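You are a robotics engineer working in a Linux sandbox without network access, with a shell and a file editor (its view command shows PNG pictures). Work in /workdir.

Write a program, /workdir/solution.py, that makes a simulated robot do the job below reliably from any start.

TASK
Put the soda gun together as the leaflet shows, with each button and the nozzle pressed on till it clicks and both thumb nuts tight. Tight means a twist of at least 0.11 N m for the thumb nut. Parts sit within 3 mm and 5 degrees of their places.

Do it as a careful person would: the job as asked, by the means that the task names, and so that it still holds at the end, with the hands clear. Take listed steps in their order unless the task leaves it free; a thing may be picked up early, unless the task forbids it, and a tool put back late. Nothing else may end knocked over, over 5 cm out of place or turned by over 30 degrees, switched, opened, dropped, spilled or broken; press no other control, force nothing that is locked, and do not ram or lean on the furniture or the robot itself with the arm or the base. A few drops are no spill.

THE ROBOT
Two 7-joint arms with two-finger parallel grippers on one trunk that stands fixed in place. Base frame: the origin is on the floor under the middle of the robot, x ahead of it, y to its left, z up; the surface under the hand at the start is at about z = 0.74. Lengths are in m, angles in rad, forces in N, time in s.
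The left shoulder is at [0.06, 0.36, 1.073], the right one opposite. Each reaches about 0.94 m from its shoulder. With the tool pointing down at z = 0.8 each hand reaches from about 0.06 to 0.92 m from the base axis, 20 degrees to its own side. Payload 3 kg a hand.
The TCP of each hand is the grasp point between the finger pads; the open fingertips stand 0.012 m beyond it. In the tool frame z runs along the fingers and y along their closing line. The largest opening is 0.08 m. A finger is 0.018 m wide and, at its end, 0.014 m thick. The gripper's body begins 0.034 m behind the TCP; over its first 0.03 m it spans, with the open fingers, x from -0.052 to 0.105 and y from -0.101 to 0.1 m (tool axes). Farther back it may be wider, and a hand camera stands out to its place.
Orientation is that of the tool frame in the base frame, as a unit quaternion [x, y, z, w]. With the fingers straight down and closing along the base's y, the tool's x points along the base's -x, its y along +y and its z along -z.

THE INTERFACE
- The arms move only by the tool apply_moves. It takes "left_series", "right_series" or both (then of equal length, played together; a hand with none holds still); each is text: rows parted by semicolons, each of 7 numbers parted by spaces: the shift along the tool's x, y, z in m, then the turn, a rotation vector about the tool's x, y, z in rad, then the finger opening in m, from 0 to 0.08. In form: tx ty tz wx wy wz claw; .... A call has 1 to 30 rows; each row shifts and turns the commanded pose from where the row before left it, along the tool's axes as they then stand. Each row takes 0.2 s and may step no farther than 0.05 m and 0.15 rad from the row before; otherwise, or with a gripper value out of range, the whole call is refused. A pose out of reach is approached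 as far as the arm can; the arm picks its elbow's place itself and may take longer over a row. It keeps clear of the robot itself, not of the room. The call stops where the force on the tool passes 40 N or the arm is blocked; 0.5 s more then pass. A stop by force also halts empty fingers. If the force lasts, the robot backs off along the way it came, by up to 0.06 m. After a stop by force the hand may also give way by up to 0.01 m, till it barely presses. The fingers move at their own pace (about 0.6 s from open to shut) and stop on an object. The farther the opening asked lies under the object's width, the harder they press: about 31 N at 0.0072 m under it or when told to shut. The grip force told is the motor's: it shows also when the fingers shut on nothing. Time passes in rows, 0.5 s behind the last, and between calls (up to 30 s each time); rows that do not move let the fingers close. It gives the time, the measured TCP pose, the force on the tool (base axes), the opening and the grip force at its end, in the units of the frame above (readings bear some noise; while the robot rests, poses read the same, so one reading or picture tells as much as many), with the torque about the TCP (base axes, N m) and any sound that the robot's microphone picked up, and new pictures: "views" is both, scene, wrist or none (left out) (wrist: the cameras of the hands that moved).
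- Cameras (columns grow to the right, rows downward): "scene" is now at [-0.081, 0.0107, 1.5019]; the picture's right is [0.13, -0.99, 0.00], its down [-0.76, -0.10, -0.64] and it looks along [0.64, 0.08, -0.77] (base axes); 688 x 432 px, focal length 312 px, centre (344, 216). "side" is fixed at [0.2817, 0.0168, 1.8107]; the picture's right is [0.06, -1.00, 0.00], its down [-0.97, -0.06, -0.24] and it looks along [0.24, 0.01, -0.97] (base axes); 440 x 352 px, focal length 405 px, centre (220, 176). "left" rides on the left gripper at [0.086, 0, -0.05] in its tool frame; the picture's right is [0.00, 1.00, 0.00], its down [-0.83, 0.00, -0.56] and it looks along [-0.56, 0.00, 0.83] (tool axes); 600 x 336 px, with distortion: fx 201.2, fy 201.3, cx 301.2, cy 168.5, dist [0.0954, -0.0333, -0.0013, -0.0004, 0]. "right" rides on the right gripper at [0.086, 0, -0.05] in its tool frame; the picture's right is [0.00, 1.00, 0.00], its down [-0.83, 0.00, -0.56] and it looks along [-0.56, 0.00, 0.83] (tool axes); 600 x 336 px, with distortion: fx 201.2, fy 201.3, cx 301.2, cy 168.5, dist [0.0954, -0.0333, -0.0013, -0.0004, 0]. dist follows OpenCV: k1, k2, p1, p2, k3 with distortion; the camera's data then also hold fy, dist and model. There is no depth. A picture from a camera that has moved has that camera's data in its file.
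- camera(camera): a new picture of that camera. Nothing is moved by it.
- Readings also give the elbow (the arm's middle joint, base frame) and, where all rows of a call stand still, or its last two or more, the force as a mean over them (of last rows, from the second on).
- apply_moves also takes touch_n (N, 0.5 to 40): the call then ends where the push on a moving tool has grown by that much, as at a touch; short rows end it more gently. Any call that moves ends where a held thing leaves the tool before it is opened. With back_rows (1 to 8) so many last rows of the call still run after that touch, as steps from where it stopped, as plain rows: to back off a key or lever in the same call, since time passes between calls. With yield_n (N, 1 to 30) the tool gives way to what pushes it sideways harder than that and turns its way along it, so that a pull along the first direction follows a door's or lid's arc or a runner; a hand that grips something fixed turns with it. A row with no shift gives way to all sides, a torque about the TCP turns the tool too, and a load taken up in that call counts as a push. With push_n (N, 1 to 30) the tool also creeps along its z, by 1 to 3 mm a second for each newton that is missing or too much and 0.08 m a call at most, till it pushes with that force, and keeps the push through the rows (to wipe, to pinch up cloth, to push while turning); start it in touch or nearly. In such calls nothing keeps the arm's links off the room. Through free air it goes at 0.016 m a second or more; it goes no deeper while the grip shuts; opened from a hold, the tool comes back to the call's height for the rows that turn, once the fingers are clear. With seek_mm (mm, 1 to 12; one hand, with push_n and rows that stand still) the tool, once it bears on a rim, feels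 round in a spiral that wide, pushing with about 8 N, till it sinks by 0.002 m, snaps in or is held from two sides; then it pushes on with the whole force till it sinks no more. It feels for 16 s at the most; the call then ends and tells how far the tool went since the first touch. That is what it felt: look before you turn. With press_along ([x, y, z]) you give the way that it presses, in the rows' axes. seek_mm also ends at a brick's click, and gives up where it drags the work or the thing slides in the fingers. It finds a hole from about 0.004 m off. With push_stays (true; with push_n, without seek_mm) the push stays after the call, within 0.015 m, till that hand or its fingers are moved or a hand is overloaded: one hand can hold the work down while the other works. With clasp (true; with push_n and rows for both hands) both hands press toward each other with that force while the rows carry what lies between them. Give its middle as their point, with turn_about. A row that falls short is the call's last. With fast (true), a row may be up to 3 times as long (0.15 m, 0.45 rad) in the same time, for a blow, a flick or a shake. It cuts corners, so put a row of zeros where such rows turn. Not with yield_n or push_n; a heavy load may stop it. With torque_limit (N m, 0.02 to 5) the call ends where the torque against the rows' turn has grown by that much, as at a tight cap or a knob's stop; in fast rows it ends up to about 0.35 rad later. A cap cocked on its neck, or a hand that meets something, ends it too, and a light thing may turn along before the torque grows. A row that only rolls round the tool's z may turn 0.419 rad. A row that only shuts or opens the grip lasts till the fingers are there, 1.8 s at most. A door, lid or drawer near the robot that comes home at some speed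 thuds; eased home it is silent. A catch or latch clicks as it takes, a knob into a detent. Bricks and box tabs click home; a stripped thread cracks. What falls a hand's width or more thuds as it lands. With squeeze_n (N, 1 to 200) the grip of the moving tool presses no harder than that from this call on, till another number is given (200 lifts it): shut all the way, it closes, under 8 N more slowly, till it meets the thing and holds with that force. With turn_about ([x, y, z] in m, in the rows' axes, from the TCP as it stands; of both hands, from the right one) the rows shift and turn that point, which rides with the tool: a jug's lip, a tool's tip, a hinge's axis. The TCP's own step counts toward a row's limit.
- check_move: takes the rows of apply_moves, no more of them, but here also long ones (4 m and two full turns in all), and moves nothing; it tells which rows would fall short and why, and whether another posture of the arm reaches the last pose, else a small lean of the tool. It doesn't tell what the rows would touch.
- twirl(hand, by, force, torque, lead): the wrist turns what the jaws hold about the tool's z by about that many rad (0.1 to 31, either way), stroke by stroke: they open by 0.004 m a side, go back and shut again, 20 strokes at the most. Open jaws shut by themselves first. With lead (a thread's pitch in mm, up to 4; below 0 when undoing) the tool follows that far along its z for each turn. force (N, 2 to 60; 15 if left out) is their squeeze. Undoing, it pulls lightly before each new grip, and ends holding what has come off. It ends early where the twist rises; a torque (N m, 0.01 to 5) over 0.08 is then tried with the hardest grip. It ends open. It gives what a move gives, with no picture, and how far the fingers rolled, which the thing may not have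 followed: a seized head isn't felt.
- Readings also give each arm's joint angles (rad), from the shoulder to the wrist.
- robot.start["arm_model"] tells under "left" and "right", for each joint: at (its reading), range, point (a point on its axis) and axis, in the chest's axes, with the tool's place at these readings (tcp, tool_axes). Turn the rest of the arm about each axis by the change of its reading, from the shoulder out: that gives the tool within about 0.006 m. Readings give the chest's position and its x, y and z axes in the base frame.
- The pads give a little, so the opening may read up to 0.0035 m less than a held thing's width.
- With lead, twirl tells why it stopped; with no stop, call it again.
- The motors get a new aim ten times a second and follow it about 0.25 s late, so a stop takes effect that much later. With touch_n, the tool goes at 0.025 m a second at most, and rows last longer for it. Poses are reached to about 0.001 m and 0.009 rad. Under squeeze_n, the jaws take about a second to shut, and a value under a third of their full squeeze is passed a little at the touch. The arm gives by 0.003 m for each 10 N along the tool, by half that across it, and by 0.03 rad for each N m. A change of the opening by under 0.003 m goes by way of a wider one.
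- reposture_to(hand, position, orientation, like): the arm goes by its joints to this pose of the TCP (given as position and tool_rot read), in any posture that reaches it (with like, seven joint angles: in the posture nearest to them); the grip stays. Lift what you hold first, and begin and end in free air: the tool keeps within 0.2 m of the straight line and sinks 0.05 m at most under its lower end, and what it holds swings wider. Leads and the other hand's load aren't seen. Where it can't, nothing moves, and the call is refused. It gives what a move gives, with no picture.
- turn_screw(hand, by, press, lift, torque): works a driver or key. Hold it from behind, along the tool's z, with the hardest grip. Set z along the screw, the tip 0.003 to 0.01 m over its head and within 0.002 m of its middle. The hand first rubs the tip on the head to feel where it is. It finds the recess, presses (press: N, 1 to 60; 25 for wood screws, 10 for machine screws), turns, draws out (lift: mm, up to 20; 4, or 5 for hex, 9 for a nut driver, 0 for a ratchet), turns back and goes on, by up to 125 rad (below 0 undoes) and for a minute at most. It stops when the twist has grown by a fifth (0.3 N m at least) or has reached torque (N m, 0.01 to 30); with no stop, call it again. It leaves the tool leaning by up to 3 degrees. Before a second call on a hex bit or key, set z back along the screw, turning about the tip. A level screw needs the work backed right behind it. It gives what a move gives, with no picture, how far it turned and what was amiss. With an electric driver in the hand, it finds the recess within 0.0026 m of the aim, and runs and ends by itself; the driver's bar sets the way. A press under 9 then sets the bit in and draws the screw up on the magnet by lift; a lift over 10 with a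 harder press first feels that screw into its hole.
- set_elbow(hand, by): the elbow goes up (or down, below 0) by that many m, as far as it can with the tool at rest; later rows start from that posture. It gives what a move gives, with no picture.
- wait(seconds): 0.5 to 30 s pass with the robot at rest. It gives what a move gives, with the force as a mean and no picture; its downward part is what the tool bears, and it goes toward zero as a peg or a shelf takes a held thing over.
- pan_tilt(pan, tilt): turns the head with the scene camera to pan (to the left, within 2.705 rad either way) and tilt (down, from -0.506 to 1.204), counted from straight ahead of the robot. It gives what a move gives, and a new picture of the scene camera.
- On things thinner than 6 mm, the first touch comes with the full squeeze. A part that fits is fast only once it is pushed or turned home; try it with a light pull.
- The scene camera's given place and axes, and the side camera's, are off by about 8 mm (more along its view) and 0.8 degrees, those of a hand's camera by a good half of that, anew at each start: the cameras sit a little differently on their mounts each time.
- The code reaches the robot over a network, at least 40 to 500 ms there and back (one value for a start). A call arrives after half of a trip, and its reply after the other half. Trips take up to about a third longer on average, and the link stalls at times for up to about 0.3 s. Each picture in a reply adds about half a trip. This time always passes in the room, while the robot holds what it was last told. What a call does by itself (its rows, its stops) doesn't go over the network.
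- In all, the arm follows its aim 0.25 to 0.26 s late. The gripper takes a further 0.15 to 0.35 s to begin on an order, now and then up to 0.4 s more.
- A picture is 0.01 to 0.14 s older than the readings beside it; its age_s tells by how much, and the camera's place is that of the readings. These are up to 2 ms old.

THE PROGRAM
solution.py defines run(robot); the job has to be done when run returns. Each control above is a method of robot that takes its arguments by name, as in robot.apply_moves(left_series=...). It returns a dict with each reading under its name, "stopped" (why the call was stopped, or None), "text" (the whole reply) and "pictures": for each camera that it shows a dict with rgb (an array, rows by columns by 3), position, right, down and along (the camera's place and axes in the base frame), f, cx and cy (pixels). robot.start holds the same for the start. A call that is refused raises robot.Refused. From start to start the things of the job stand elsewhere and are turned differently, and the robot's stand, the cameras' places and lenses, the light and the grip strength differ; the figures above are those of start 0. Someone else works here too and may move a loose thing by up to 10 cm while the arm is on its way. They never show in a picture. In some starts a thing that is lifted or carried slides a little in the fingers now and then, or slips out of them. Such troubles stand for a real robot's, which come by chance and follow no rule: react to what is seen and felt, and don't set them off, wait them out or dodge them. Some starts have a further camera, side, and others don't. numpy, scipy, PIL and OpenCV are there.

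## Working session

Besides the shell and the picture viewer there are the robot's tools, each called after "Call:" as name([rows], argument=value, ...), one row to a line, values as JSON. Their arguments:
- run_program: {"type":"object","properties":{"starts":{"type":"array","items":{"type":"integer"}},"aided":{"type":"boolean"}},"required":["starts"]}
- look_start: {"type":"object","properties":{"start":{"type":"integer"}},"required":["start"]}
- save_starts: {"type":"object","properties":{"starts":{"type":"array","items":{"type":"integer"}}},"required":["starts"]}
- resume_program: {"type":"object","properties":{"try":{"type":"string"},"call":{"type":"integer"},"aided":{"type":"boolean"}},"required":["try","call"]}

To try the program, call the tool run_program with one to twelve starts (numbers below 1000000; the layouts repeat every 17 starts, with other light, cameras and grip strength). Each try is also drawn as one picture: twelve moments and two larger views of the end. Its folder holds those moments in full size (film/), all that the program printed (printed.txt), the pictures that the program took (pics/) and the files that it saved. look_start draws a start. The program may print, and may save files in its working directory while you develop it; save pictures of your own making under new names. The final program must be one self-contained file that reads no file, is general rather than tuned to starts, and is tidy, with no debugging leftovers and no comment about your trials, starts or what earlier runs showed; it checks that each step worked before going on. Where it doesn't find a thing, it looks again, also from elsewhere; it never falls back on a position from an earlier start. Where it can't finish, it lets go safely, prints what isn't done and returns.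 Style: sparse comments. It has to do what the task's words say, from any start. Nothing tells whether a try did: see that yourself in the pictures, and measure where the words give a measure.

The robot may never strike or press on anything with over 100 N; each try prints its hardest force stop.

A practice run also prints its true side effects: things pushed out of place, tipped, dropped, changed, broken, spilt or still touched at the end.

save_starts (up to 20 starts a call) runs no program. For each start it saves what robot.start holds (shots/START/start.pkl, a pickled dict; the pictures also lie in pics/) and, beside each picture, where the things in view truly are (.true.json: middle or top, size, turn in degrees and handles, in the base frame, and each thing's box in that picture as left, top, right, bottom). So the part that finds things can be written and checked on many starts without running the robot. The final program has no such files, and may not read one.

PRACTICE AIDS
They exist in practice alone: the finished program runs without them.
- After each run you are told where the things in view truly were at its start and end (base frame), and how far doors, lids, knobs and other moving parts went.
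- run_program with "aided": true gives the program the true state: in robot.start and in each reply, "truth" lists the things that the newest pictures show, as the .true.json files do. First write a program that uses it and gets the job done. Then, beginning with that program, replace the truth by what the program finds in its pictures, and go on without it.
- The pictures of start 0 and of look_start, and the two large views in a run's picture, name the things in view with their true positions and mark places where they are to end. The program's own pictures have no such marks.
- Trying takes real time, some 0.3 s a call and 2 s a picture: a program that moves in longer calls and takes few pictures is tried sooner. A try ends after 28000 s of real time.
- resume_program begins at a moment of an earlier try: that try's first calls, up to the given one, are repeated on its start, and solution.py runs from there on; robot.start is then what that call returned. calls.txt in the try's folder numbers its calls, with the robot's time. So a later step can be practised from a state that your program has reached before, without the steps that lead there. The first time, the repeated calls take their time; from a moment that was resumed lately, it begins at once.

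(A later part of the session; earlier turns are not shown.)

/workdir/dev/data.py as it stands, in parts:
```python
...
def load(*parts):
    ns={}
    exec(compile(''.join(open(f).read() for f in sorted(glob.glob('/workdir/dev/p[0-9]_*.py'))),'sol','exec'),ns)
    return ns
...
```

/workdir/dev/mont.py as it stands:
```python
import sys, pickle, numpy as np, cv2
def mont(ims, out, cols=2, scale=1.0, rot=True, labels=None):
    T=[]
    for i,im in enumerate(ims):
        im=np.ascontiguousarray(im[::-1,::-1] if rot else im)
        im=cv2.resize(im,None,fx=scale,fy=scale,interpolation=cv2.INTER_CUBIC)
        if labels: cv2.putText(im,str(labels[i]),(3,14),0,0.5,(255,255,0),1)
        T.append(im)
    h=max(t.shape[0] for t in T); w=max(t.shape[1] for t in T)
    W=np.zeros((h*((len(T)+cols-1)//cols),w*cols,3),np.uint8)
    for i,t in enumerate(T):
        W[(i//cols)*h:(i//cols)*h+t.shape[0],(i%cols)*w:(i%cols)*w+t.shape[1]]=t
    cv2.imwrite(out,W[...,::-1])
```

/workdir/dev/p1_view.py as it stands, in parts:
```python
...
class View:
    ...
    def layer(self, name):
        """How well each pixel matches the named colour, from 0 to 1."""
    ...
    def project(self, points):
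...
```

Call:
run_program(starts=[109,110,111,112,113,114,115,116,117,118,119,120])

```text
start 109: the program ran to its end; ended at 1010 s after 341 calls; force stops 0; side effects: none; picture: runs/033_start109/film.png
truly, at the start (base frame, m): button plate middle [0.595, -0.396, 0.744], turned -1.0 degrees; red button middle [0.604, -0.233, 0.748], turned -172.0 degrees; green button middle [0.714, 0.044, 0.748], turned -16.0 degrees; blue button middle [0.603, -0.017, 0.748], turned -21.0 degrees; yellow button middle [0.727, 0.003, 0.748], turned -170.0 degrees; white button middle [0.794, -0.041, 0.748], turned 1.0 degrees; orange button middle [0.612, 0.044, 0.748], turned 52.0 degrees; thumb nut middle [0.585, -0.141, 0.75], turned -106.0 degrees; thumb nut middle [0.56, -0.263, 0.75], turned 58.0 degrees; nozzle middle [0.637, 0.157, 0.765], turned -149.0 degrees; nozzle rest middle [0.642, 0.15, 0.747], turned -51.0 degrees; yellow dasher middle [0.573, 0.343, 0.776], turned 90.0 degrees
truly, at the end (base frame, m): button plate middle [0.683, -0.129, 0.81], turned 89.0 degrees; red button middle [0.696, -0.104, 0.816], turned -133.0 degrees; green button middle [0.696, -0.13, 0.816], turned -90.0 degrees; blue button middle [0.696, -0.156, 0.816], turned 31.0 degrees; yellow button middle [0.67, -0.104, 0.816], turned -145.0 degrees; white button middle [0.67, -0.13, 0.816], turned -120.0 degrees; orange button middle [0.67, -0.156, 0.816], turned 33.0 degrees; thumb nut middle [0.683, -0.075, 0.825], turned -112.0 degrees; thumb nut middle [0.683, -0.185, 0.825], turned 14.0 degrees; nozzle middle [0.683, -0.035, 0.787], turned -175.0 degrees; red dasher middle [0.573, 0.401, 0.776], turned 90.0 degrees; yellow dasher middle [0.573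, 0.343, 0.776], turned 90.0 degrees; purple dasher middle [0.573, 0.459, 0.776], turned 90.0 degrees; drying block middle [0.573, 0.43, 0.75], turned -90.0 degrees; green dasher middle [0.573, 0.517, 0.776], turned 90.0 degrees
The soda gun is assembled.

start 110: the program ran to its end; ended at 1236 s after 433 calls; force stops 0; side effects: none; picture: runs/033_start110/film.png
truly, at the start (base frame, m): button plate middle [0.561, -0.222, 0.744], turned 126.0 degrees; red button middle [0.678, 0.044, 0.748], turned 122.0 degrees; green button middle [0.459, 0.004, 0.748], turned -177.0 degrees; blue button middle [0.418, 0.092, 0.748], turned 63.0 degrees; yellow button middle [0.411, 0.005, 0.748], turned -11.0 degrees; white button middle [0.551, -0.006, 0.748], turned 54.0 degrees; orange button middle [0.532, 0.202, 0.748], turned 87.0 degrees; thumb nut middle [0.646, 0.003, 0.75], turned 99.0 degrees; thumb nut middle [0.539, -0.094, 0.75], turned 24.0 degrees; nozzle middle [0.611, 0.149, 0.765], turned -163.0 degrees; yellow dasher middle [0.573, 0.393, 0.776], turned 90.0 degrees; dust cap middle [0.658, 0.405, 0.75], turned 90.0 degrees; nozzle rest middle [0.615, 0.141, 0.747], turned -66.0 degrees; dust cap middle [0.718, 0.405, 0.75], turned 90.0 degrees; red dasher middle [0.573, 0.451, 0.776], turned 90.0 degrees; dust cap middle [0.658, 0.465, 0.75], turned 90.0 degrees
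truly, at the end (base frame, m): button plate middle [0.684, -0.08, 0.81], turned -90.0 degrees; red button middle [0.696, -0.054, 0.816], turned 129.0 degrees; green button middle [0.696, -0.08, 0.816], turned -151.0 degrees; blue button middle [0.696, -0.106, 0.816], turned 79.0 degrees; yellow button middle [0.67, -0.054, 0.816], turned -26.0 degrees; white button middle [0.67, -0.08, 0.816], turned 73.0 degrees; orange button middle [0.67, -0.106, 0.816], turned 77.0 degrees; thumb nut middle [0.683, -0.025, 0.825], turned 7.0 degrees; thumb nut middle [0.683, -0.135, 0.825], turned -15.0 degrees; nozzle middle [0.683, 0.015, 0.787], turned -6.0 degrees; yellow dasher middle [0.573, 0.393, 0.776], turned 90.0 degrees; red dasher middle [0.573, 0.451, 0.776], turned 90.0 degrees; purple dasher middle [0.573, 0.509, 0.776], turned 90.0 degrees; drying block middle [0.573, 0.48, 0.75], turned -90.0 degrees
blue: the left arm was stopped: stopped in row 6 (left hand): the held thing left the tool; the commanded pose is now the measured one
The soda gun is assembled.

start 111: the program ran to its end; ended at 1044 s after 371 calls; force stops 0; side effects: none; picture: runs/033_start111/film.png
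truly, at the start (base frame, m): button plate middle [0.439, -0.29, 0.744], turned -123.0 degrees; red button middle [0.596, -0.006, 0.748], turned 113.0 degrees; green button middle [0.588, -0.09, 0.748], turned -98.0 degrees; blue button middle [0.785, -0.042, 0.748], turned 135.0 degrees; yellow button middle [0.616, 0.041, 0.748], turned 130.0 degrees; white button middle [0.664, -0.18, 0.748], turned -124.0 degrees; orange button middle [0.445, -0.049, 0.748], turned -73.0 degrees; thumb nut middle [0.708, -0.375, 0.75], turned -97.0 degrees; thumb nut middle [0.626, -0.136, 0.75], turned -159.0 degrees; nozzle middle [0.683, 0.111, 0.765], turned 177.0 degrees; nozzle rest middle [0.683, 0.102, 0.747], turned -85.0 degrees; yellow dasher middle [0.623, 0.343, 0.776], turned 90.0 degrees; red dasher middle [0.623, 0.401, 0.776], turned 90.0 degrees; dust cap middle [0.708, 0.355, 0.75], turned 90.0 degrees
truly, at the end (base frame, m): button plate middle [0.733, -0.13, 0.81], turned -90.0 degrees; red button middle [0.746, -0.104, 0.816], turned 124.0 degrees; green button middle [0.746, -0.13, 0.816], turned -40.0 degrees; blue button middle [0.746, -0.156, 0.816], turned -27.0 degrees; yellow button middle [0.72, -0.104, 0.816], turned 125.0 degrees; white button middle [0.72, -0.13, 0.816], turned -78.0 degrees; orange button middle [0.72, -0.156, 0.816], turned -80.0 degrees; thumb nut middle [0.733, -0.185, 0.825], turned 108.0 degrees; thumb nut middle [0.733, -0.075, 0.825], turned -152.0 degrees; nozzle middle [0.734, -0.034, 0.787], turned 17.0 degrees; red dasher middle [0.623, 0.401, 0.776], turned 90.0 degrees; yellow dasher middle [0.623, 0.343, 0.776], turned 90.0 degrees; purple dasher middle [0.623, 0.459, 0.776], turned 90.0 degrees
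The soda gun is assembled.

start 112: the program ran to its end; ended at 1082 s after 393 calls; force stops 0; side effects: none; picture: runs/033_start112/film.png
truly, at the start (base frame, m): button plate middle [0.398, -0.276, 0.744], turned 138.0 degrees; red button middle [0.549, 0.039, 0.748], turned 34.0 degrees; green button middle [0.457, 0.008, 0.748], turned -59.0 degrees; blue button middle [0.454, 0.1, 0.748], turned 81.0 degrees; yellow button middle [0.762, 0.125, 0.748], turned 130.0 degrees; white button middle [0.352, 0.21, 0.748], turned -21.0 degrees; orange button middle [0.592, 0.372, 0.748], turned 100.0 degrees; thumb nut middle [0.537, -0.151, 0.75], turned -38.0 degrees; thumb nut middle [0.563, 0.125, 0.75], turned 54.0 degrees; nozzle middle [0.667, 0.228, 0.765], turned 147.0 degrees; yellow dasher middle [0.523, 0.443, 0.776], turned 90.0 degrees; leaflet middle [0.811, -0.147, 0.873], turned -91.0 degrees; red dasher middle [0.523, 0.501, 0.776], turned 90.0 degrees; dust cap middle [0.608, 0.455, 0.75], turned 90.0 degrees; dust cap middle [0.668, 0.455, 0.75], turned 90.0 degrees; dust cap middle [0.608, 0.515, 0.75], turned 90.0 degrees
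truly, at the end (base frame, m): button plate middle [0.634, -0.029, 0.81], turned 90.0 degrees; red button middle [0.646, -0.004, 0.816], turned 39.0 degrees; green button middle [0.646, -0.03, 0.816], turned -76.0 degrees; blue button middle [0.646, -0.056, 0.816], turned 86.0 degrees; yellow button middle [0.62, -0.004, 0.816], turned 118.0 degrees; white button middle [0.62, -0.03, 0.816], turned -27.0 degrees; orange button middle [0.62, -0.056, 0.816], turned -15.0 degrees; thumb nut middle [0.633, -0.085, 0.825], turned -36.0 degrees; thumb nut middle [0.633, 0.025, 0.825], turned -1.0 degrees; nozzle middle [0.633, 0.065, 0.787], turned -125.0 degrees; yellow dasher middle [0.523, 0.443, 0.776], turned 90.0 degrees; red dasher middle [0.523, 0.501, 0.776], turned 90.0 degrees; purple dasher middle [0.523, 0.559, 0.776], turned 90.0 degrees; drying block middle [0.523, 0.53, 0.75], turned -90.0 degrees
orange: the left arm was stopped: stopped in row 16 (left hand): the held thing left the tool; the commanded pose is now the measured one
The soda gun is assembled.

start 113: the program ran to its end; ended at 953 s after 348 calls; force stops 0; side effects: none; picture: runs/033_start113/film.png
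truly, at the start (base frame, m): button plate middle [0.57, -0.108, 0.744], turned -73.0 degrees; red button middle [0.676, 0.319, 0.748], turned -38.0 degrees; green button middle [0.756, 0.203, 0.748], turned 144.0 degrees; blue button middle [0.738, 0.261, 0.748], turned 78.0 degrees; yellow button middle [0.804, 0.298, 0.748], turned -141.0 degrees; white button middle [0.518, 0.224, 0.748], turned 136.0 degrees; orange button middle [0.498, 0.387, 0.748], turned 121.0 degrees; thumb nut middle [0.802, 0.103, 0.75], turned 130.0 degrees; thumb nut middle [0.67, -0.1, 0.75], turned 150.0 degrees; nozzle middle [0.737, 0.143, 0.765], turned 135.0 degrees; yellow dasher middle [0.623, 0.493, 0.776], turned 90.0 degrees; red dasher middle [0.623, 0.551, 0.776], turned 90.0 degrees; dust cap middle [0.708, 0.505, 0.75], turned 90.0 degrees; drying block middle [0.623, 0.58, 0.75], turned -90.0 degrees; purple dasher middle [0.623, 0.609, 0.776], turned 90.0 degrees
truly, at the end (base frame, m): button plate middle [0.734, 0.021, 0.81], turned -90.0 degrees; red button middle [0.746, 0.046, 0.816], turned -67.0 degrees; green button middle [0.746, 0.02, 0.816], turned 180.0 degrees; blue button middle [0.746, -0.006, 0.816], turned 66.0 degrees; yellow button middle [0.72, 0.046, 0.816], turned -168.0 degrees; white button middle [0.72, 0.02, 0.816], turned 121.0 degrees; orange button middle [0.72, -0.006, 0.816], turned 91.0 degrees; thumb nut middle [0.733, 0.075, 0.825], turned 73.0 degrees; thumb nut middle [0.733, -0.035, 0.825], turned 138.0 degrees; nozzle middle [0.733, 0.115, 0.787], turned -22.0 degrees
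The soda gun is assembled.

start 114: the program ran to its end; ended at 1162 s after 467 calls; force stops 0; side effects: none; picture: runs/033_start114/film.png
truly, at the start (base frame, m): button plate middle [0.475, -0.258, 0.744], turned 167.0 degrees; red button middle [0.586, -0.114, 0.748], turned -85.0 degrees; green button middle [0.585, -0.268, 0.748], turned 24.0 degrees; blue button middle [0.597, -0.157, 0.748], turned -100.0 degrees; yellow button middle [0.526, 0.135, 0.748], turned 134.0 degrees; white button middle [0.79, 0.063, 0.748], turned -151.0 degrees; orange button middle [0.582, 0.145, 0.748], turned -137.0 degrees; thumb nut middle [0.801, -0.107, 0.75], turned -53.0 degrees; thumb nut middle [0.671, -0.365, 0.75], turned 173.0 degrees; nozzle middle [0.583, 0.034, 0.765], turned -162.0 degrees; nozzle rest middle [0.587, 0.026, 0.747], turned -64.0 degrees; yellow dasher middle [0.573, 0.393, 0.776], turned 90.0 degrees; dust cap middle [0.658, 0.405, 0.75], turned 90.0 degrees; dust cap middle [0.718, 0.405, 0.75], turned 90.0 degrees; leaflet middle [0.951, -0.051, 0.873], turned -87.0 degrees; red dasher middle [0.573, 0.451, 0.776], turned 90.0 degrees
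truly, at the end (base frame, m): button plate middle [0.684, -0.08, 0.81], turned -90.0 degrees; red button middle [0.696, -0.054, 0.816], turned -23.0 degrees; green button middle [0.696, -0.08, 0.816], turned 64.0 degrees; blue button middle [0.696, -0.106, 0.816], turned -75.0 degrees; yellow button middle [0.67, -0.054, 0.816], turned 121.0 degrees; white button middle [0.67, -0.08, 0.816], turned 173.0 degrees; orange button middle [0.67, -0.106, 0.816], turned -142.0 degrees; thumb nut middle [0.683, -0.025, 0.825], turned 105.0 degrees; thumb nut middle [0.683, -0.135, 0.825], turned 140.0 degrees; nozzle middle [0.683, 0.015, 0.787], turned -8.0 degrees; yellow dasher middle [0.573, 0.393, 0.776], turned 90.0 degrees; red dasher middle [0.573, 0.451, 0.776], turned 90.0 degrees; purple dasher middle [0.573, 0.509, 0.776], turned 90.0 degrees; drying block middle [0.573, 0.48, 0.75], turned -90.0 degrees
plate: the right arm was stopped: stopped in row 6 (right hand): the held thing left the tool; the commanded pose is now the measured one
The soda gun is assembled.

start 115: the program ran to its end; ended at 1378 s after 477 calls; force stops 0; side effects: none; picture: runs/033_start115/film.png
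truly, at the start (base frame, m): button plate middle [0.515, -0.248, 0.744], turned -59.0 degrees; red button middle [0.41, 0.044, 0.748], turned -38.0 degrees; green button middle [0.506, 0.045, 0.748], turned 91.0 degrees; blue button middle [0.484, -0.067, 0.748], turned 30.0 degrees; yellow button middle [0.807, -0.035, 0.748], turned -18.0 degrees; white button middle [0.745, 0.053, 0.748], turned 123.0 degrees; orange button middle [0.799, -0.174, 0.748], turned 100.0 degrees; thumb nut middle [0.689, -0.078, 0.75], turned 139.0 degrees; thumb nut middle [0.658, 0.033, 0.75], turned 40.0 degrees; nozzle middle [0.765, 0.124, 0.765], turned -167.0 degrees; yellow dasher middle [0.623, 0.343, 0.776], turned 90.0 degrees; red dasher middle [0.623, 0.401, 0.776], turned 90.0 degrees; dust cap middle [0.708, 0.355, 0.75], turned 90.0 degrees; nozzle rest middle [0.768, 0.115, 0.747], turned -69.0 degrees; dust cap middle [0.768, 0.355, 0.75], turned 90.0 degrees; dust cap middle [0.708, 0.415, 0.75], turned 90.0 degrees
truly, at the end (base frame, m): button plate middle [0.733, -0.13, 0.81], turned -90.0 degrees; red button middle [0.746, -0.104, 0.816], turned -64.0 degrees; green button middle [0.746, -0.13, 0.816], turned 62.0 degrees; blue button middle [0.746, -0.156, 0.816], turned 27.0 degrees; yellow button middle [0.72, -0.104, 0.816], turned -149.0 degrees; white button middle [0.72, -0.13, 0.816], turned 122.0 degrees; orange button middle [0.72, -0.156, 0.816], turned -165.0 degrees; thumb nut middle [0.733, -0.185, 0.825], turned 163.0 degrees; thumb nut middle [0.733, -0.075, 0.825], turned -23.0 degrees; nozzle middle [0.733, -0.035, 0.787], turned -173.0 degrees; red dasher middle [0.623, 0.401, 0.776], turned 90.0 degrees; yellow dasher middle [0.623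, 0.343, 0.776], turned 90.0 degrees; purple dasher middle [0.623, 0.459, 0.776], turned 90.0 degrees
green: the fingers did not close on it as they should
orange: the right arm was stopped: stopped in row 10 (right hand): the held thing left the tool; the commanded pose is now the measured one
The soda gun is assembled.

start 116: the program ran to its end; ended at 1018 s after 369 calls; force stops 0; side effects: none; picture: runs/033_start116/film.png
truly, at the start (base frame, m): button plate middle [0.606, -0.288, 0.744], turned -63.0 degrees; red button middle [0.515, 0.113, 0.748], turned 118.0 degrees; green button middle [0.427, 0.372, 0.748], turned -78.0 degrees; blue button middle [0.545, -0.069, 0.748], turned 140.0 degrees; yellow button middle [0.598, 0.082, 0.748], turned -116.0 degrees; white button middle [0.581, -0.015, 0.748], turned -92.0 degrees; orange button middle [0.635, 0.187, 0.748], turned 169.0 degrees; thumb nut middle [0.464, 0.068, 0.75], turned -47.0 degrees; thumb nut middle [0.607, -0.071, 0.75], turned -123.0 degrees; nozzle middle [0.692, 0.289, 0.765], turned -161.0 degrees; nozzle rest middle [0.696, 0.281, 0.747], turned -63.0 degrees
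truly, at the end (base frame, m): button plate middle [0.684, 0.02, 0.81], turned 90.0 degrees; red button middle [0.696, 0.046, 0.816], turned 94.0 degrees; green button middle [0.696, 0.02, 0.816], turned -104.0 degrees; blue button middle [0.696, -0.006, 0.816], turned 150.0 degrees; yellow button middle [0.67, 0.046, 0.816], turned -112.0 degrees; white button middle [0.67, 0.02, 0.816], turned -124.0 degrees; orange button middle [0.67, -0.006, 0.816], turned -160.0 degrees; thumb nut middle [0.683, 0.075, 0.825], turned -76.0 degrees; thumb nut middle [0.683, -0.035, 0.825], turned -102.0 degrees; nozzle middle [0.683, 0.115, 0.787], turned -12.0 degrees; yellow dasher middle [0.573, 0.493, 0.776], turned 90.0 degrees
red: the left arm was stopped: stopped in row 8 (left hand): the held thing left the tool; the commanded pose is now the measured one
The soda gun is assembled.

start 117: the program ran to its end; ended at 1192 s after 446 calls; force stops 0; side effects: none; picture: runs/033_start117/film.png
truly, at the start (base frame, m): button plate middle [0.511, -0.339, 0.744], turned -77.0 degrees; red button middle [0.497, 0.05, 0.748], turned 83.0 degrees; green button middle [0.572, -0.099, 0.748], turned 62.0 degrees; blue button middle [0.723, 0.092, 0.748], turned -64.0 degrees; yellow button middle [0.604, -0.195, 0.748], turned -115.0 degrees; white button middle [0.527, 0.2, 0.748], turned -90.0 degrees; orange button middle [0.757, 0.248, 0.748], turned -2.0 degrees; thumb nut middle [0.659, -0.311, 0.75], turned 165.0 degrees; thumb nut middle [0.512, -0.191, 0.75], turned -162.0 degrees; nozzle middle [0.584, 0.187, 0.765], turned -173.0 degrees; nozzle rest middle [0.586, 0.178, 0.747], turned -75.0 degrees; yellow dasher middle [0.573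, 0.393, 0.776], turned 90.0 degrees
truly, at the end (base frame, m): button plate middle [0.683, -0.08, 0.81], turned -90.0 degrees; red button middle [0.696, -0.054, 0.816], turned 105.0 degrees; green button middle [0.696, -0.08, 0.816], turned 79.0 degrees; blue button middle [0.696, -0.106, 0.816], turned -46.0 degrees; yellow button middle [0.67, -0.054, 0.816], turned -69.0 degrees; white button middle [0.67, -0.08, 0.816], turned -114.0 degrees; orange button middle [0.67, -0.106, 0.816], turned -14.0 degrees; thumb nut middle [0.683, -0.135, 0.825], turned 122.0 degrees; thumb nut middle [0.683, -0.025, 0.825], turned 136.0 degrees; nozzle middle [0.683, 0.015, 0.787], turned -59.0 degrees; yellow dasher middle [0.573, 0.393, 0.776], turned 90.0 degrees; red dasher middle [0.573, 0.451, 0.776], turned 90.0 degrees; purple dasher middle [0.573, 0.509, 0.776], turned 90.0 degrees; drying block middle [0.573, 0.48, 0.75], turned -90.0 degrees
orange: it has slipped out
front nut: the right arm was stopped: stopped in row 9 (right hand): the held thing left the tool; the commanded pose is now the measured one
The soda gun is assembled.

start 118: the program ran to its end; ended at 1025 s after 349 calls; force stops 0; side effects: none; picture: runs/033_start118/film.png
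truly, at the start (base frame, m): button plate middle [0.486, -0.066, 0.744], turned 14.0 degrees; red button middle [0.787, 0.247, 0.748], turned -57.0 degrees; green button middle [0.62, -0.17, 0.748], turned -179.0 degrees; blue button middle [0.751, 0.053, 0.748], turned 62.0 degrees; yellow button middle [0.475, 0.048, 0.748], turned -96.0 degrees; white button middle [0.7, 0.275, 0.748], turned 102.0 degrees; orange button middle [0.77, -0.007, 0.748], turned -177.0 degrees; thumb nut middle [0.574, -0.166, 0.75], turned -44.0 degrees; thumb nut middle [0.614, 0.011, 0.75], turned 36.0 degrees; nozzle middle [0.657, 0.15, 0.765], turned -177.0 degrees; nozzle rest middle [0.658, 0.141, 0.747], turned -80.0 degrees; yellow dasher middle [0.573, 0.393, 0.776], turned 90.0 degrees; dust cap middle [0.658, 0.405, 0.75], turned 90.0 degrees; dust cap middle [0.718, 0.405, 0.75], turned 90.0 degrees; red dasher middle [0.573, 0.451, 0.776], turned 90.0 degrees; dust cap middle [0.658, 0.465, 0.75], turned 90.0 degrees
truly, at the end (base frame, m): button plate middle [0.682, -0.08, 0.81], turned 90.0 degrees; red button middle [0.696, -0.054, 0.816], turned -79.0 degrees; green button middle [0.696, -0.08, 0.816], turned -150.0 degrees; blue button middle [0.696, -0.106, 0.816], turned 104.0 degrees; yellow button middle [0.67, -0.054, 0.816], turned -86.0 degrees; white button middle [0.67, -0.08, 0.816], turned 107.0 degrees; orange button middle [0.67, -0.106, 0.816], turned 60.0 degrees; thumb nut middle [0.683, -0.135, 0.825], turned -73.0 degrees; thumb nut middle [0.683, -0.025, 0.825], turned 34.0 degrees; nozzle middle [0.683, 0.015, 0.787], turned -42.0 degrees; yellow dasher middle [0.573, 0.393, 0.776], turned 90.0 degrees; red dasher middle [0.573, 0.451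, 0.776], turned 90.0 degrees; purple dasher middle [0.573, 0.509, 0.776], turned 90.0 degrees; drying block middle [0.573, 0.48, 0.75], turned -90.0 degrees
green: the fingers did not close on it as they should
The soda gun is assembled.

start 119: the program ran to its end; ended at 934 s after 338 calls; force stops 0; side effects: none; picture: runs/033_start119/film.png
truly, at the start (base frame, m): button plate middle [0.462, -0.129, 0.744], turned 44.0 degrees; red button middle [0.605, 0.223, 0.748], turned -165.0 degrees; green button middle [0.584, 0.318, 0.748], turned -169.0 degrees; blue button middle [0.399, 0.192, 0.748], turned -44.0 degrees; yellow button middle [0.61, 0.161, 0.748], turned 143.0 degrees; white button middle [0.568, -0.019, 0.748], turned -17.0 degrees; orange button middle [0.761, 0.128, 0.748], turned 58.0 degrees; thumb nut middle [0.504, 0.139, 0.75], turned 176.0 degrees; thumb nut middle [0.598, -0.077, 0.75], turned 75.0 degrees; nozzle middle [0.683, 0.234, 0.765], turned -167.0 degrees; yellow dasher middle [0.573, 0.493, 0.776], turned 90.0 degrees; nozzle rest middle [0.686, 0.225, 0.747], turned -70.0 degrees; leaflet middle [0.932, -0.13, 0.873], turned -86.0 degrees
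truly, at the end (base frame, m): button plate middle [0.683, 0.02, 0.81], turned 90.0 degrees; red button middle [0.696, 0.046, 0.816], turned 177.0 degrees; green button middle [0.696, 0.02, 0.816], turned 170.0 degrees; blue button middle [0.696, -0.006, 0.816], turned -46.0 degrees; yellow button middle [0.67, 0.046, 0.816], turned 101.0 degrees; white button middle [0.67, 0.02, 0.816], turned -12.0 degrees; orange button middle [0.67, -0.006, 0.816], turned 21.0 degrees; thumb nut middle [0.683, 0.075, 0.825], turned 143.0 degrees; thumb nut middle [0.683, -0.035, 0.825], turned 34.0 degrees; nozzle middle [0.683, 0.115, 0.787], turned -169.0 degrees; yellow dasher middle [0.573, 0.493, 0.776], turned 90.0 degrees
The soda gun is assembled.

start 120: the program ran to its end; ended at 1425 s after 497 calls; force stops 0; side effects: none; picture: runs/033_start120/film.png
truly, at the start (base frame, m): button plate middle [0.523, -0.072, 0.744], turned -104.0 degrees; red button middle [0.812, 0.089, 0.748], turned -119.0 degrees; green button middle [0.773, -0.012, 0.748], turned 149.0 degrees; blue button middle [0.743, 0.054, 0.748], turned -155.0 degrees; yellow button middle [0.642, -0.214, 0.748], turned 104.0 degrees; white button middle [0.627, 0.223, 0.748], turned -12.0 degrees; orange button middle [0.834, 0.174, 0.748], turned -106.0 degrees; thumb nut middle [0.699, -0.001, 0.75], turned 116.0 degrees; thumb nut middle [0.629, -0.16, 0.75], turned 161.0 degrees; nozzle middle [0.715, 0.156, 0.765], turned -168.0 degrees; nozzle rest middle [0.718, 0.148, 0.747], turned -70.0 degrees; yellow dasher middle [0.623, 0.343, 0.776], turned 90.0 degrees; dust cap middle [0.708, 0.355, 0.75], turned 90.0 degrees; red dasher middle [0.623, 0.401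, 0.776], turned 90.0 degrees; dust cap middle [0.768, 0.355, 0.75], turned 90.0 degrees; dust cap middle [0.708, 0.415, 0.75], turned 90.0 degrees
truly, at the end (base frame, m): button plate middle [0.733, -0.13, 0.81], turned -90.0 degrees; red button middle [0.746, -0.104, 0.816], turned -167.0 degrees; green button middle [0.746, -0.13, 0.816], turned 171.0 degrees; blue button middle [0.746, -0.156, 0.816], turned -160.0 degrees; yellow button middle [0.72, -0.104, 0.816], turned 164.0 degrees; white button middle [0.72, -0.13, 0.816], turned -26.0 degrees; orange button middle [0.72, -0.156, 0.816], turned -143.0 degrees; thumb nut middle [0.733, -0.075, 0.825], turned 53.0 degrees; thumb nut middle [0.733, -0.185, 0.825], turned 116.0 degrees; nozzle middle [0.733, -0.035, 0.787], turned -12.0 degrees; red dasher middle [0.623, 0.401, 0.776], turned 90.0 degrees; yellow dasher middle [0.623, 0.343, 0.776], turned 90.0 degrees
orange: it is not in sight
The soda gun is assembled.
```

```bash
cd /workdir && mkdir -p dev/old/v33 && cp dev/p*.py solution.py dev/old/v33/; ls runs/033_start120/pics | wc -l; ls runs/033_start120/pics | tr '\n' ' ' | cut -c1-3000; head -3 runs/033_start120/calls.txt; cat runs/033_start120/pics/$(ls runs/033_start120/pics | grep json | sed -n 10p)
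```

```text
208
000_left.json 000_left.png 000_right.json 000_right.png 000_scene.json 000_scene.png 000_side.json 000_side.png 005_right.json 005_right.png 007_right.json 007_right.png 010_right.json 010_right.png 012_right.json 012_right.png 018_left.json 018_left.png 020_left.json 020_left.png 023_left.json 023_left.png 025_left.json 025_left.png 031_right.json 031_right.png 037_right.json 037_right.png 040_right.json 040_right.png 046_right.json 046_right.png 052_left.json 052_left.png 058_left.json 058_left.png 061_left.json 061_left.png 067_left.json 067_left.png 070_left.json 070_left.png 075_left.json 075_left.png 080_left.json 080_left.png 104_right.json 104_right.png 110_right.json 110_right.png 115_right.json 115_right.png 133_right.json 133_right.png 138_right.json 138_right.png 145_right.json 145_right.png 166_right.json 166_right.png 168_right.json 168_right.png 172_right.json 172_right.png 189_left.json 189_left.png 192_left.json 192_left.png 196_left.json 196_left.png 211_right.json 211_right.png 214_right.json 214_right.png 221_right.json 221_right.png 243_left.json 243_left.png 245_left.json 245_left.png 251_left.json 251_left.png 265_right.json 265_right.png 267_right.json 267_right.png 269_right.json 269_right.png 275_right.json 275_right.png 277_right.json 277_right.png 279_right.json 279_right.png 283_left.json 283_left.png 285_left.json 285_left.png 287_left.json 287_left.png 290_left.json 290_left.png 294_right.json 294_right.png 300_right.json 300_right.png 302_right.json 302_right.png 307_right.json 307_right.png 311_left.json 311_left.png 317_left.json 317_left.png 319_left.json 319_left.png 324_left.json 324_left.png 328_right.json 328_right.png 331_right.json 331_right.png 333_right.json 333_right.png 335_right.json 335_right.png 339_left.json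 339_left.png 341_left.json 341_left.png 343_left.json 343_left.png 345_left.json 345_left.png 350_right.json 350_right.png 352_right.json 352_right.png 354_right.json 354_right.png 356_right.json 356_right.png 360_left.json 360_left.png 362_left.json 362_left.png 364_left.json 364_left.png 367_left.json 367_left.png 371_right.json 371_right.png 376_right.json 376_right.png 378_right.json 378_right.png 384_right.json 384_right.png 388_left.json 388_left.png 393_left.json 393_left.png 395_left.json 395_left.png 401_left.json 401_left.png 405_right.json 405_right.png 407_right.json 407_right.png 414_right.json 414_right.png 418_right.json 418_right.png 420_right.json 420_right.png 422_right.json 422_right.png 424_right.json 424_right.png 428_right.json 428_right.png 447_right.json 447_right.png 449_right.json 449_right.png 453_right.json 453_right.png 458_right.json 458_right.png 466_right.json 466_right.png 468_right.json 468_right.png 473_right.json 473_right.png 498_right.json 498_right.png 500_right.json 500_right.png 504_right.json 504_right.png 529_left.json 529_left.png 531_left.json 531_left.png 537_left.json 537_left.png 
1 1.1 s apply_moves
2 3.4 s reposture_to
3 5.6 s apply_moves
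{"position": [0.4663, 0.021, 1.1133], "right": [0.0036, 1.0, -0.0013], "down": [0.9949, -0.0035, 0.1006], "along": [0.1006, -0.0016, -0.995], "f": 201.2, "cx": 301.2, "cy": 168.5, "fy": 201.3, "dist": [0.0954, -0.0333, -0.0013, -0.0004, 0], "model": "radial", "age_s": 0.045}
```

View /workdir/runs/033_start120/film.png

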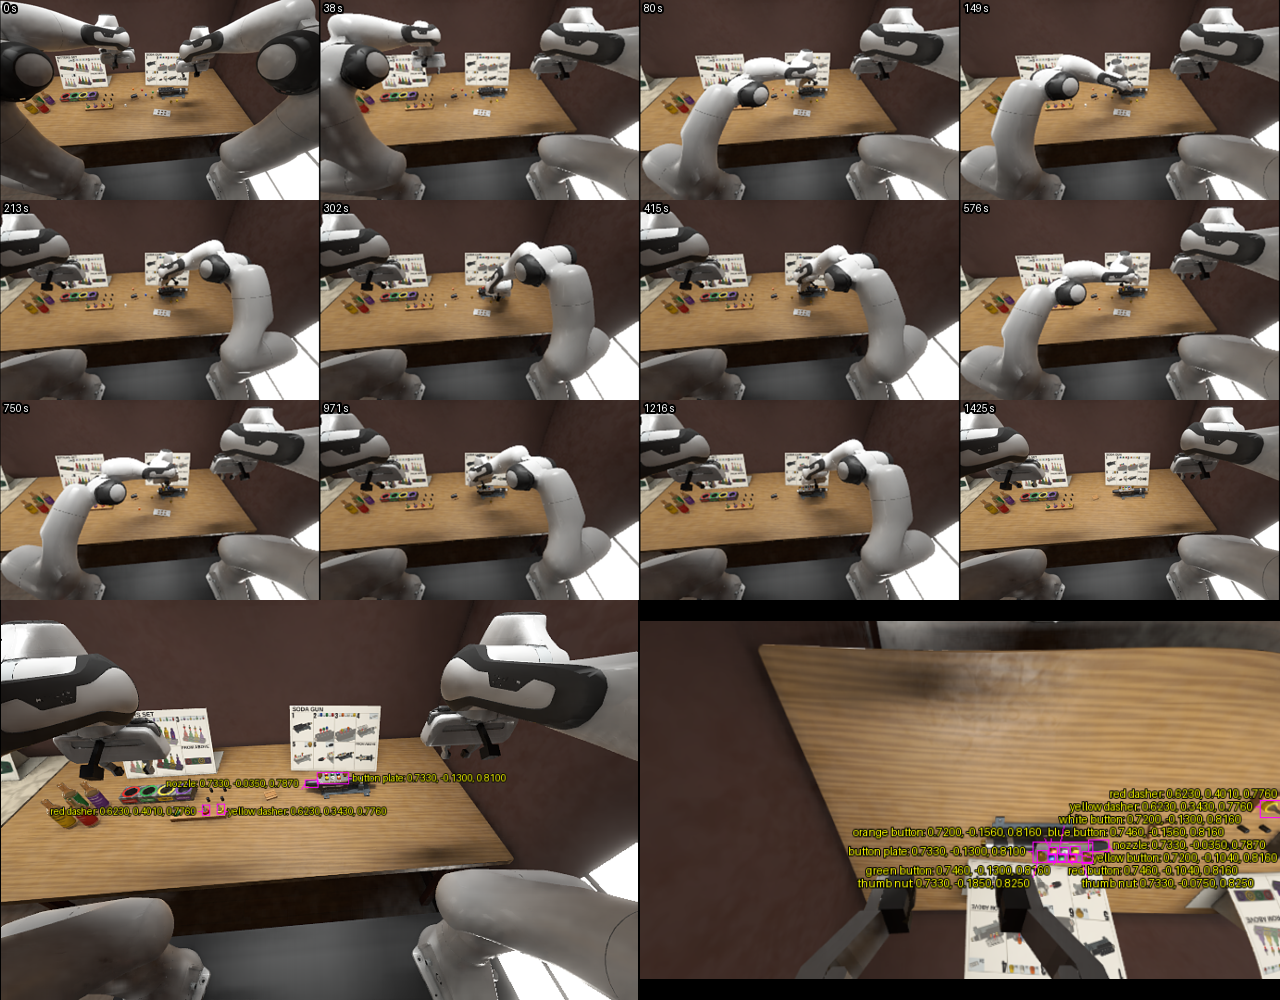

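```bash
cd /workdir && python3 - <<'E'
import cv2,numpy as np
n=['243_left','245_left','251_left','265_right','267_right','269_right','405_right','407_right']
ims=[cv2.putText(cv2.imread(f'runs/033_start120/pics/{x}.png'),x,(5,15),0,.5,(255,255,255)) for x in n]
cv2.imwrite('/tmp/a.png',np.vstack([np.hstack(ims[i:i+2]) for i in range(0,8,2)]))
E
cat dev/data.py; cat dev/t26.py
```

```text
import sys, glob, pickle, json, numpy as np, cv2
sys.path.insert(0,'/workdir/dev')
from mont import mont
np.set_printoptions(suppress=True,linewidth=200,precision=4)
def survey(s):
    return pickle.load(open(glob.glob(f'/workdir/runs/00[789]_start{s}/shots.pkl')[0],'rb'))
def truth(s):
    T={}
    for sh in survey(s):
        for t in sh['truth']:
            T[(t['name'],round(t['centre'][0],2),round(t['centre'][1],2))]=t
    return list(T.values())
def load(*parts):
    ns={}
    exec(compile(''.join(open(f).read() for f in sorted(glob.glob('/workdir/dev/p[0-9]_*.py'))),'sol','exec'),ns)
    return ns
def run_views(name):
    f=glob.glob(f'/workdir/runs/{name}*/views.pkl')[0]
    return pickle.load(open(f,'rb'))
def view_at(S,D,n):
    e=[v for v in D['views'] if v['n']<=n][-1]
    return S['View'](e['pic'],e['width'],D['mounts'][e['side']]),e
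def draw(S,v,things,im=None,col=(0,255,0),k=1):
    im=cv2.resize(np.uint8(v.rgb if im is None else im),None,fx=k,fy=k,interpolation=cv2.INTER_CUBIC)
    for t in things:
        for p in S['outline'](v,t)[1]:
            cv2.circle(im,tuple(int(round(x)) for x in (p+.5)*k-.5),0,col,-1)
    return im
def sights(run):
    """(name, found, [call numbers of its views])"""
    out=[]; cur=None
    for l in open(glob.glob(f'/workdir/runs/{run}*/log.txt')[0]):
        if l.startswith('>> sight'): cur=[l[9:].strip(),None,[]]
        elif cur and "'views'" in l: cur[2].append(int(l.split()[0][1:]))
        elif cur and l.startswith('<< sight'): cur[1]=l.split()[2]=='True'; out.append(cur); cur=None
        elif l.startswith('!!'): cur=None
    return out
import sys, time, resource, pickle, glob, types
import numpy as np
print('numpy',rss())
ns={}
exec(compile(''.join(open(f).read() for f in sorted(glob.glob('/workdir/dev/p[0-9]_*.py'))),'sol','exec'),ns)
print('imports',rss())
D=pickle.load(open(f'/workdir/runs/{sys.argv[1]}/views.pkl','rb'))['views'][:16]
print('loaded',rss())
job=ns['Job'](types.SimpleNamespace(start={}))
M={a.side:a.mount for a in job.arms}
mk=lambda es:[ns['View'](e['pic'],e['width'],M[e['side']]) for e in es]
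job.survey=lambda *a: mk(D[:8]); job.circle_gun=lambda: mk(D[8:16])
for n in ('find_gun','map_leaflets','find_part','map_strangers'):
    def w(n=n,f=ns[n]):
        def g(*a,**k):
            t=time.process_time(); r=f(*a,**k); print(n,rss(),round(time.process_time()-t,2)); return r
        return g
    if len(sys.argv)>2: ns[n]=w()
t=time.process_time(); job.learn(); print('learn',rss(),round(time.process_time()-t,1))
print((job.gun.p*1000).round(2),np.degrees(job.gun.yaw).round(2),{n:(p.p[:2]*1000).round(1).tolist() for n,p in job.loose.items()}, job.clutter.sum())
t=time.process_time(); job.plan_for('red',False,1.0); print('plan',rss(),round(time.process_time()-t,1))
```

View /tmp/a.png

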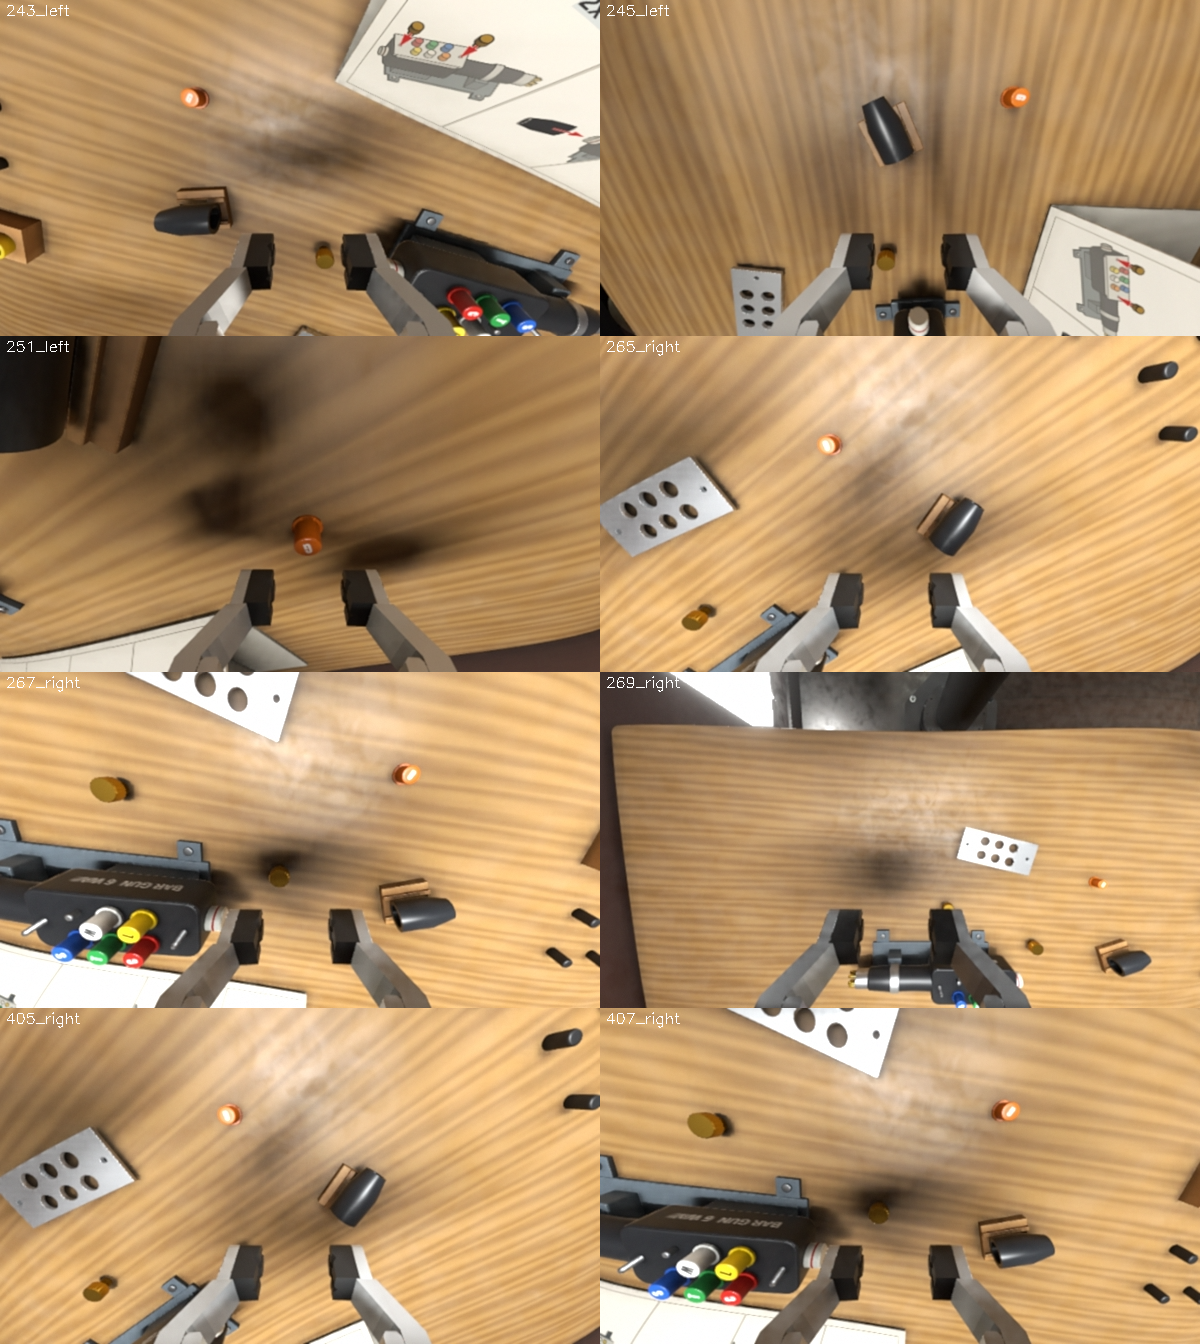

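```bash
cd /workdir/dev && cat > t51.py <<'E'
from data import *
from PIL import Image
import types,os
S=load()
def pic(run,n):
    f=glob.glob(f'/workdir/runs/{run}/pics/{n:03d}_*.png')[0]
    d=json.load(open(f[:-3]+'json')); d['rgb']=np.array(Image.open(f).convert('RGB'))
    return d,f.split('_')[-1][:-4]
def nums(run): return sorted({int(os.path.basename(f)[:3]) for f in glob.glob(f'/workdir/runs/{run}/pics/*.png')}-{0})
def learn(run):
    job=S['Job'](types.SimpleNamespace(start={})); M={a.side:a.mount for a in job.arms}
    def mk(ns,w=0.08):
        return [S['View'](p,w,M[s]) for p,s in (pic(run,n) for n in ns)]
    N=nums(run); job.survey=lambda *a: mk(N[:8]); job.circle_gun=lambda: mk(N[8:16]); job.learn()
    return job,mk
if __name__=='__main__':
    job,mk=learn('033_start120')
    print({n:(p.p[:2]*1000).round(1).tolist() for n,p in job.loose.items()})
    rows=[]
    for ns in ([243,245],[265,267],[405,407]):
        V=mk(ns,0.032)
        place=np.array([.834,.174,.74]) if ns[0]==243 else np.array([.5796,.1063,.74])
        grid=S['grid_around'](place,0.03)
        maps=S['from_above'](V,'orange',0.01,grid); image=maps.sum(0).filled(0)/2
        pk=S['peaks'](image,S['BUTTON'],[0],grid); print(ns,[(round(float(a),3),b) for a,b,c in pk], [v.wood for v in V])
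        th,mark=S['best_stance'](V,'orange',place.copy(),0,[job.gun],True)
        print('  ',th.p,th.shape.tilt,mark,S['contrast'](V,th,'orange'))
        row=[]
        for v in V:
            c=v.project(place+[0,0,.01]).astype(int); sl=np.s_[c[1]-24:c[1]+24,c[0]-24:c[0]+24]
            row+=[v.rgb[sl],np.dstack([v.layer('orange')[sl]*255]*3)]
            print(v.rgb[c[1],c[0]-16:c[0]+17:2].astype(int).T)
        rows.append(np.hstack(row))
    cv2.imwrite('/tmp/a.png',cv2.resize(np.uint8(np.vstack(rows))[...,::-1],None,fx=6,fy=6,interpolation=0))
E
python3 t51.py
```

```text
{'nozzle': [714.7, 157.7], 'plate': [523.0, -71.7], 'red': [812.5, 90.0], 'green': [772.8, -11.2], 'blue': [742.6, 54.9], 'yellow': [641.5, -213.9], 'white': [625.9, 225.1], 'orange': [833.2, 173.6], 'front nut': [698.9, 0.2], 'rear nut': [629.2, -159.1]}
[243, 245] [(0.692, array([0.832, 0.174, 0.74 ]))] [array([180.2546, 142.4448,  96.6325], dtype=float32), array([166.5588, 130.7197,  87.9753], dtype=float32)]
   [0.8334 0.1741 0.74  ] 0.0 0.6583096444765715 0.81634027
[[186 193 235 254 245 255 251 255 247 255 225 113 100  90 118 145 124]
 [149 144 150 158 170 234 235 241 185 189 152  46  41  36  59  89  92]
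 [103  95  82  88 118 210 220 221 144 140 107   7   8   6  30  62  69]]
[[156 171 136 142 153 173 246 233 255 255 253 245 255 242 222 172 156]
 [103  92  58  63  68  82 149 137 205 235 227 218 241 158 130 120 120]
 [ 66  47   8  10  11  21  84  72 171 219 211 201 219 101  59  74  84]]
[265, 267] [(0.334, array([0.5796, 0.1043, 0.74  ]))] [array([227.876 , 181.4194, 123.7208], dtype=float32), array([229.3802, 183.4879, 125.6334], dtype=float32)]
   [0.5792 0.11   0.74  ] 1.6755160819145565 0.38737284095852087 0.2656045
[[208 206 207 235 253 252 255 255 255 247 251 255 205 168 167 161 181]
 [168 167 166 170 188 214 255 255 255 228 229 233 115  81  92 106 144]
 [126 127 125 111 113 158 239 254 247 190 180 180  51  26  55  79 116]]
[[165 133 139 108 118 128 219 255 243 249 255 255 255 246 251 236 213]
 [134  85  75  46  52  56 153 235 198 220 255 254 255 193 173 170 167]
 [102  53  38   9  12  11 112 189 139 174 243 251 234 121  81 102 114]]
[405, 407] [(0.421, array([0.5796, 0.1063, 0.74  ]))] [array([222.7131, 177.1782, 120.5452], dtype=float32), array([209.9375, 167.5871, 114.3931], dtype=float32)]
   [0.5795 0.1101 0.74  ] 1.6755160819145565 0.40780181096853213 0.37626484
[[202 200 210 243 255 251 255 255 255 247 255 251 173 156 189 174 184]
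 [165 163 158 167 200 223 254 255 254 218 234 179  80  74 121 127 151]
 [123 123 111  95 130 182 247 253 231 169 184 120  17  26  90  97 119]]
[[158 135 137 110 109 121 159 255 251 242 255 255 255 252 249 231 190]
 [129  97  77  48  46  53  86 209 188 183 243 255 255 198 160 157 146]
 [ 97  69  44  11   7  10  46 169 136 129 214 250 243 145  73  86  97]]
```

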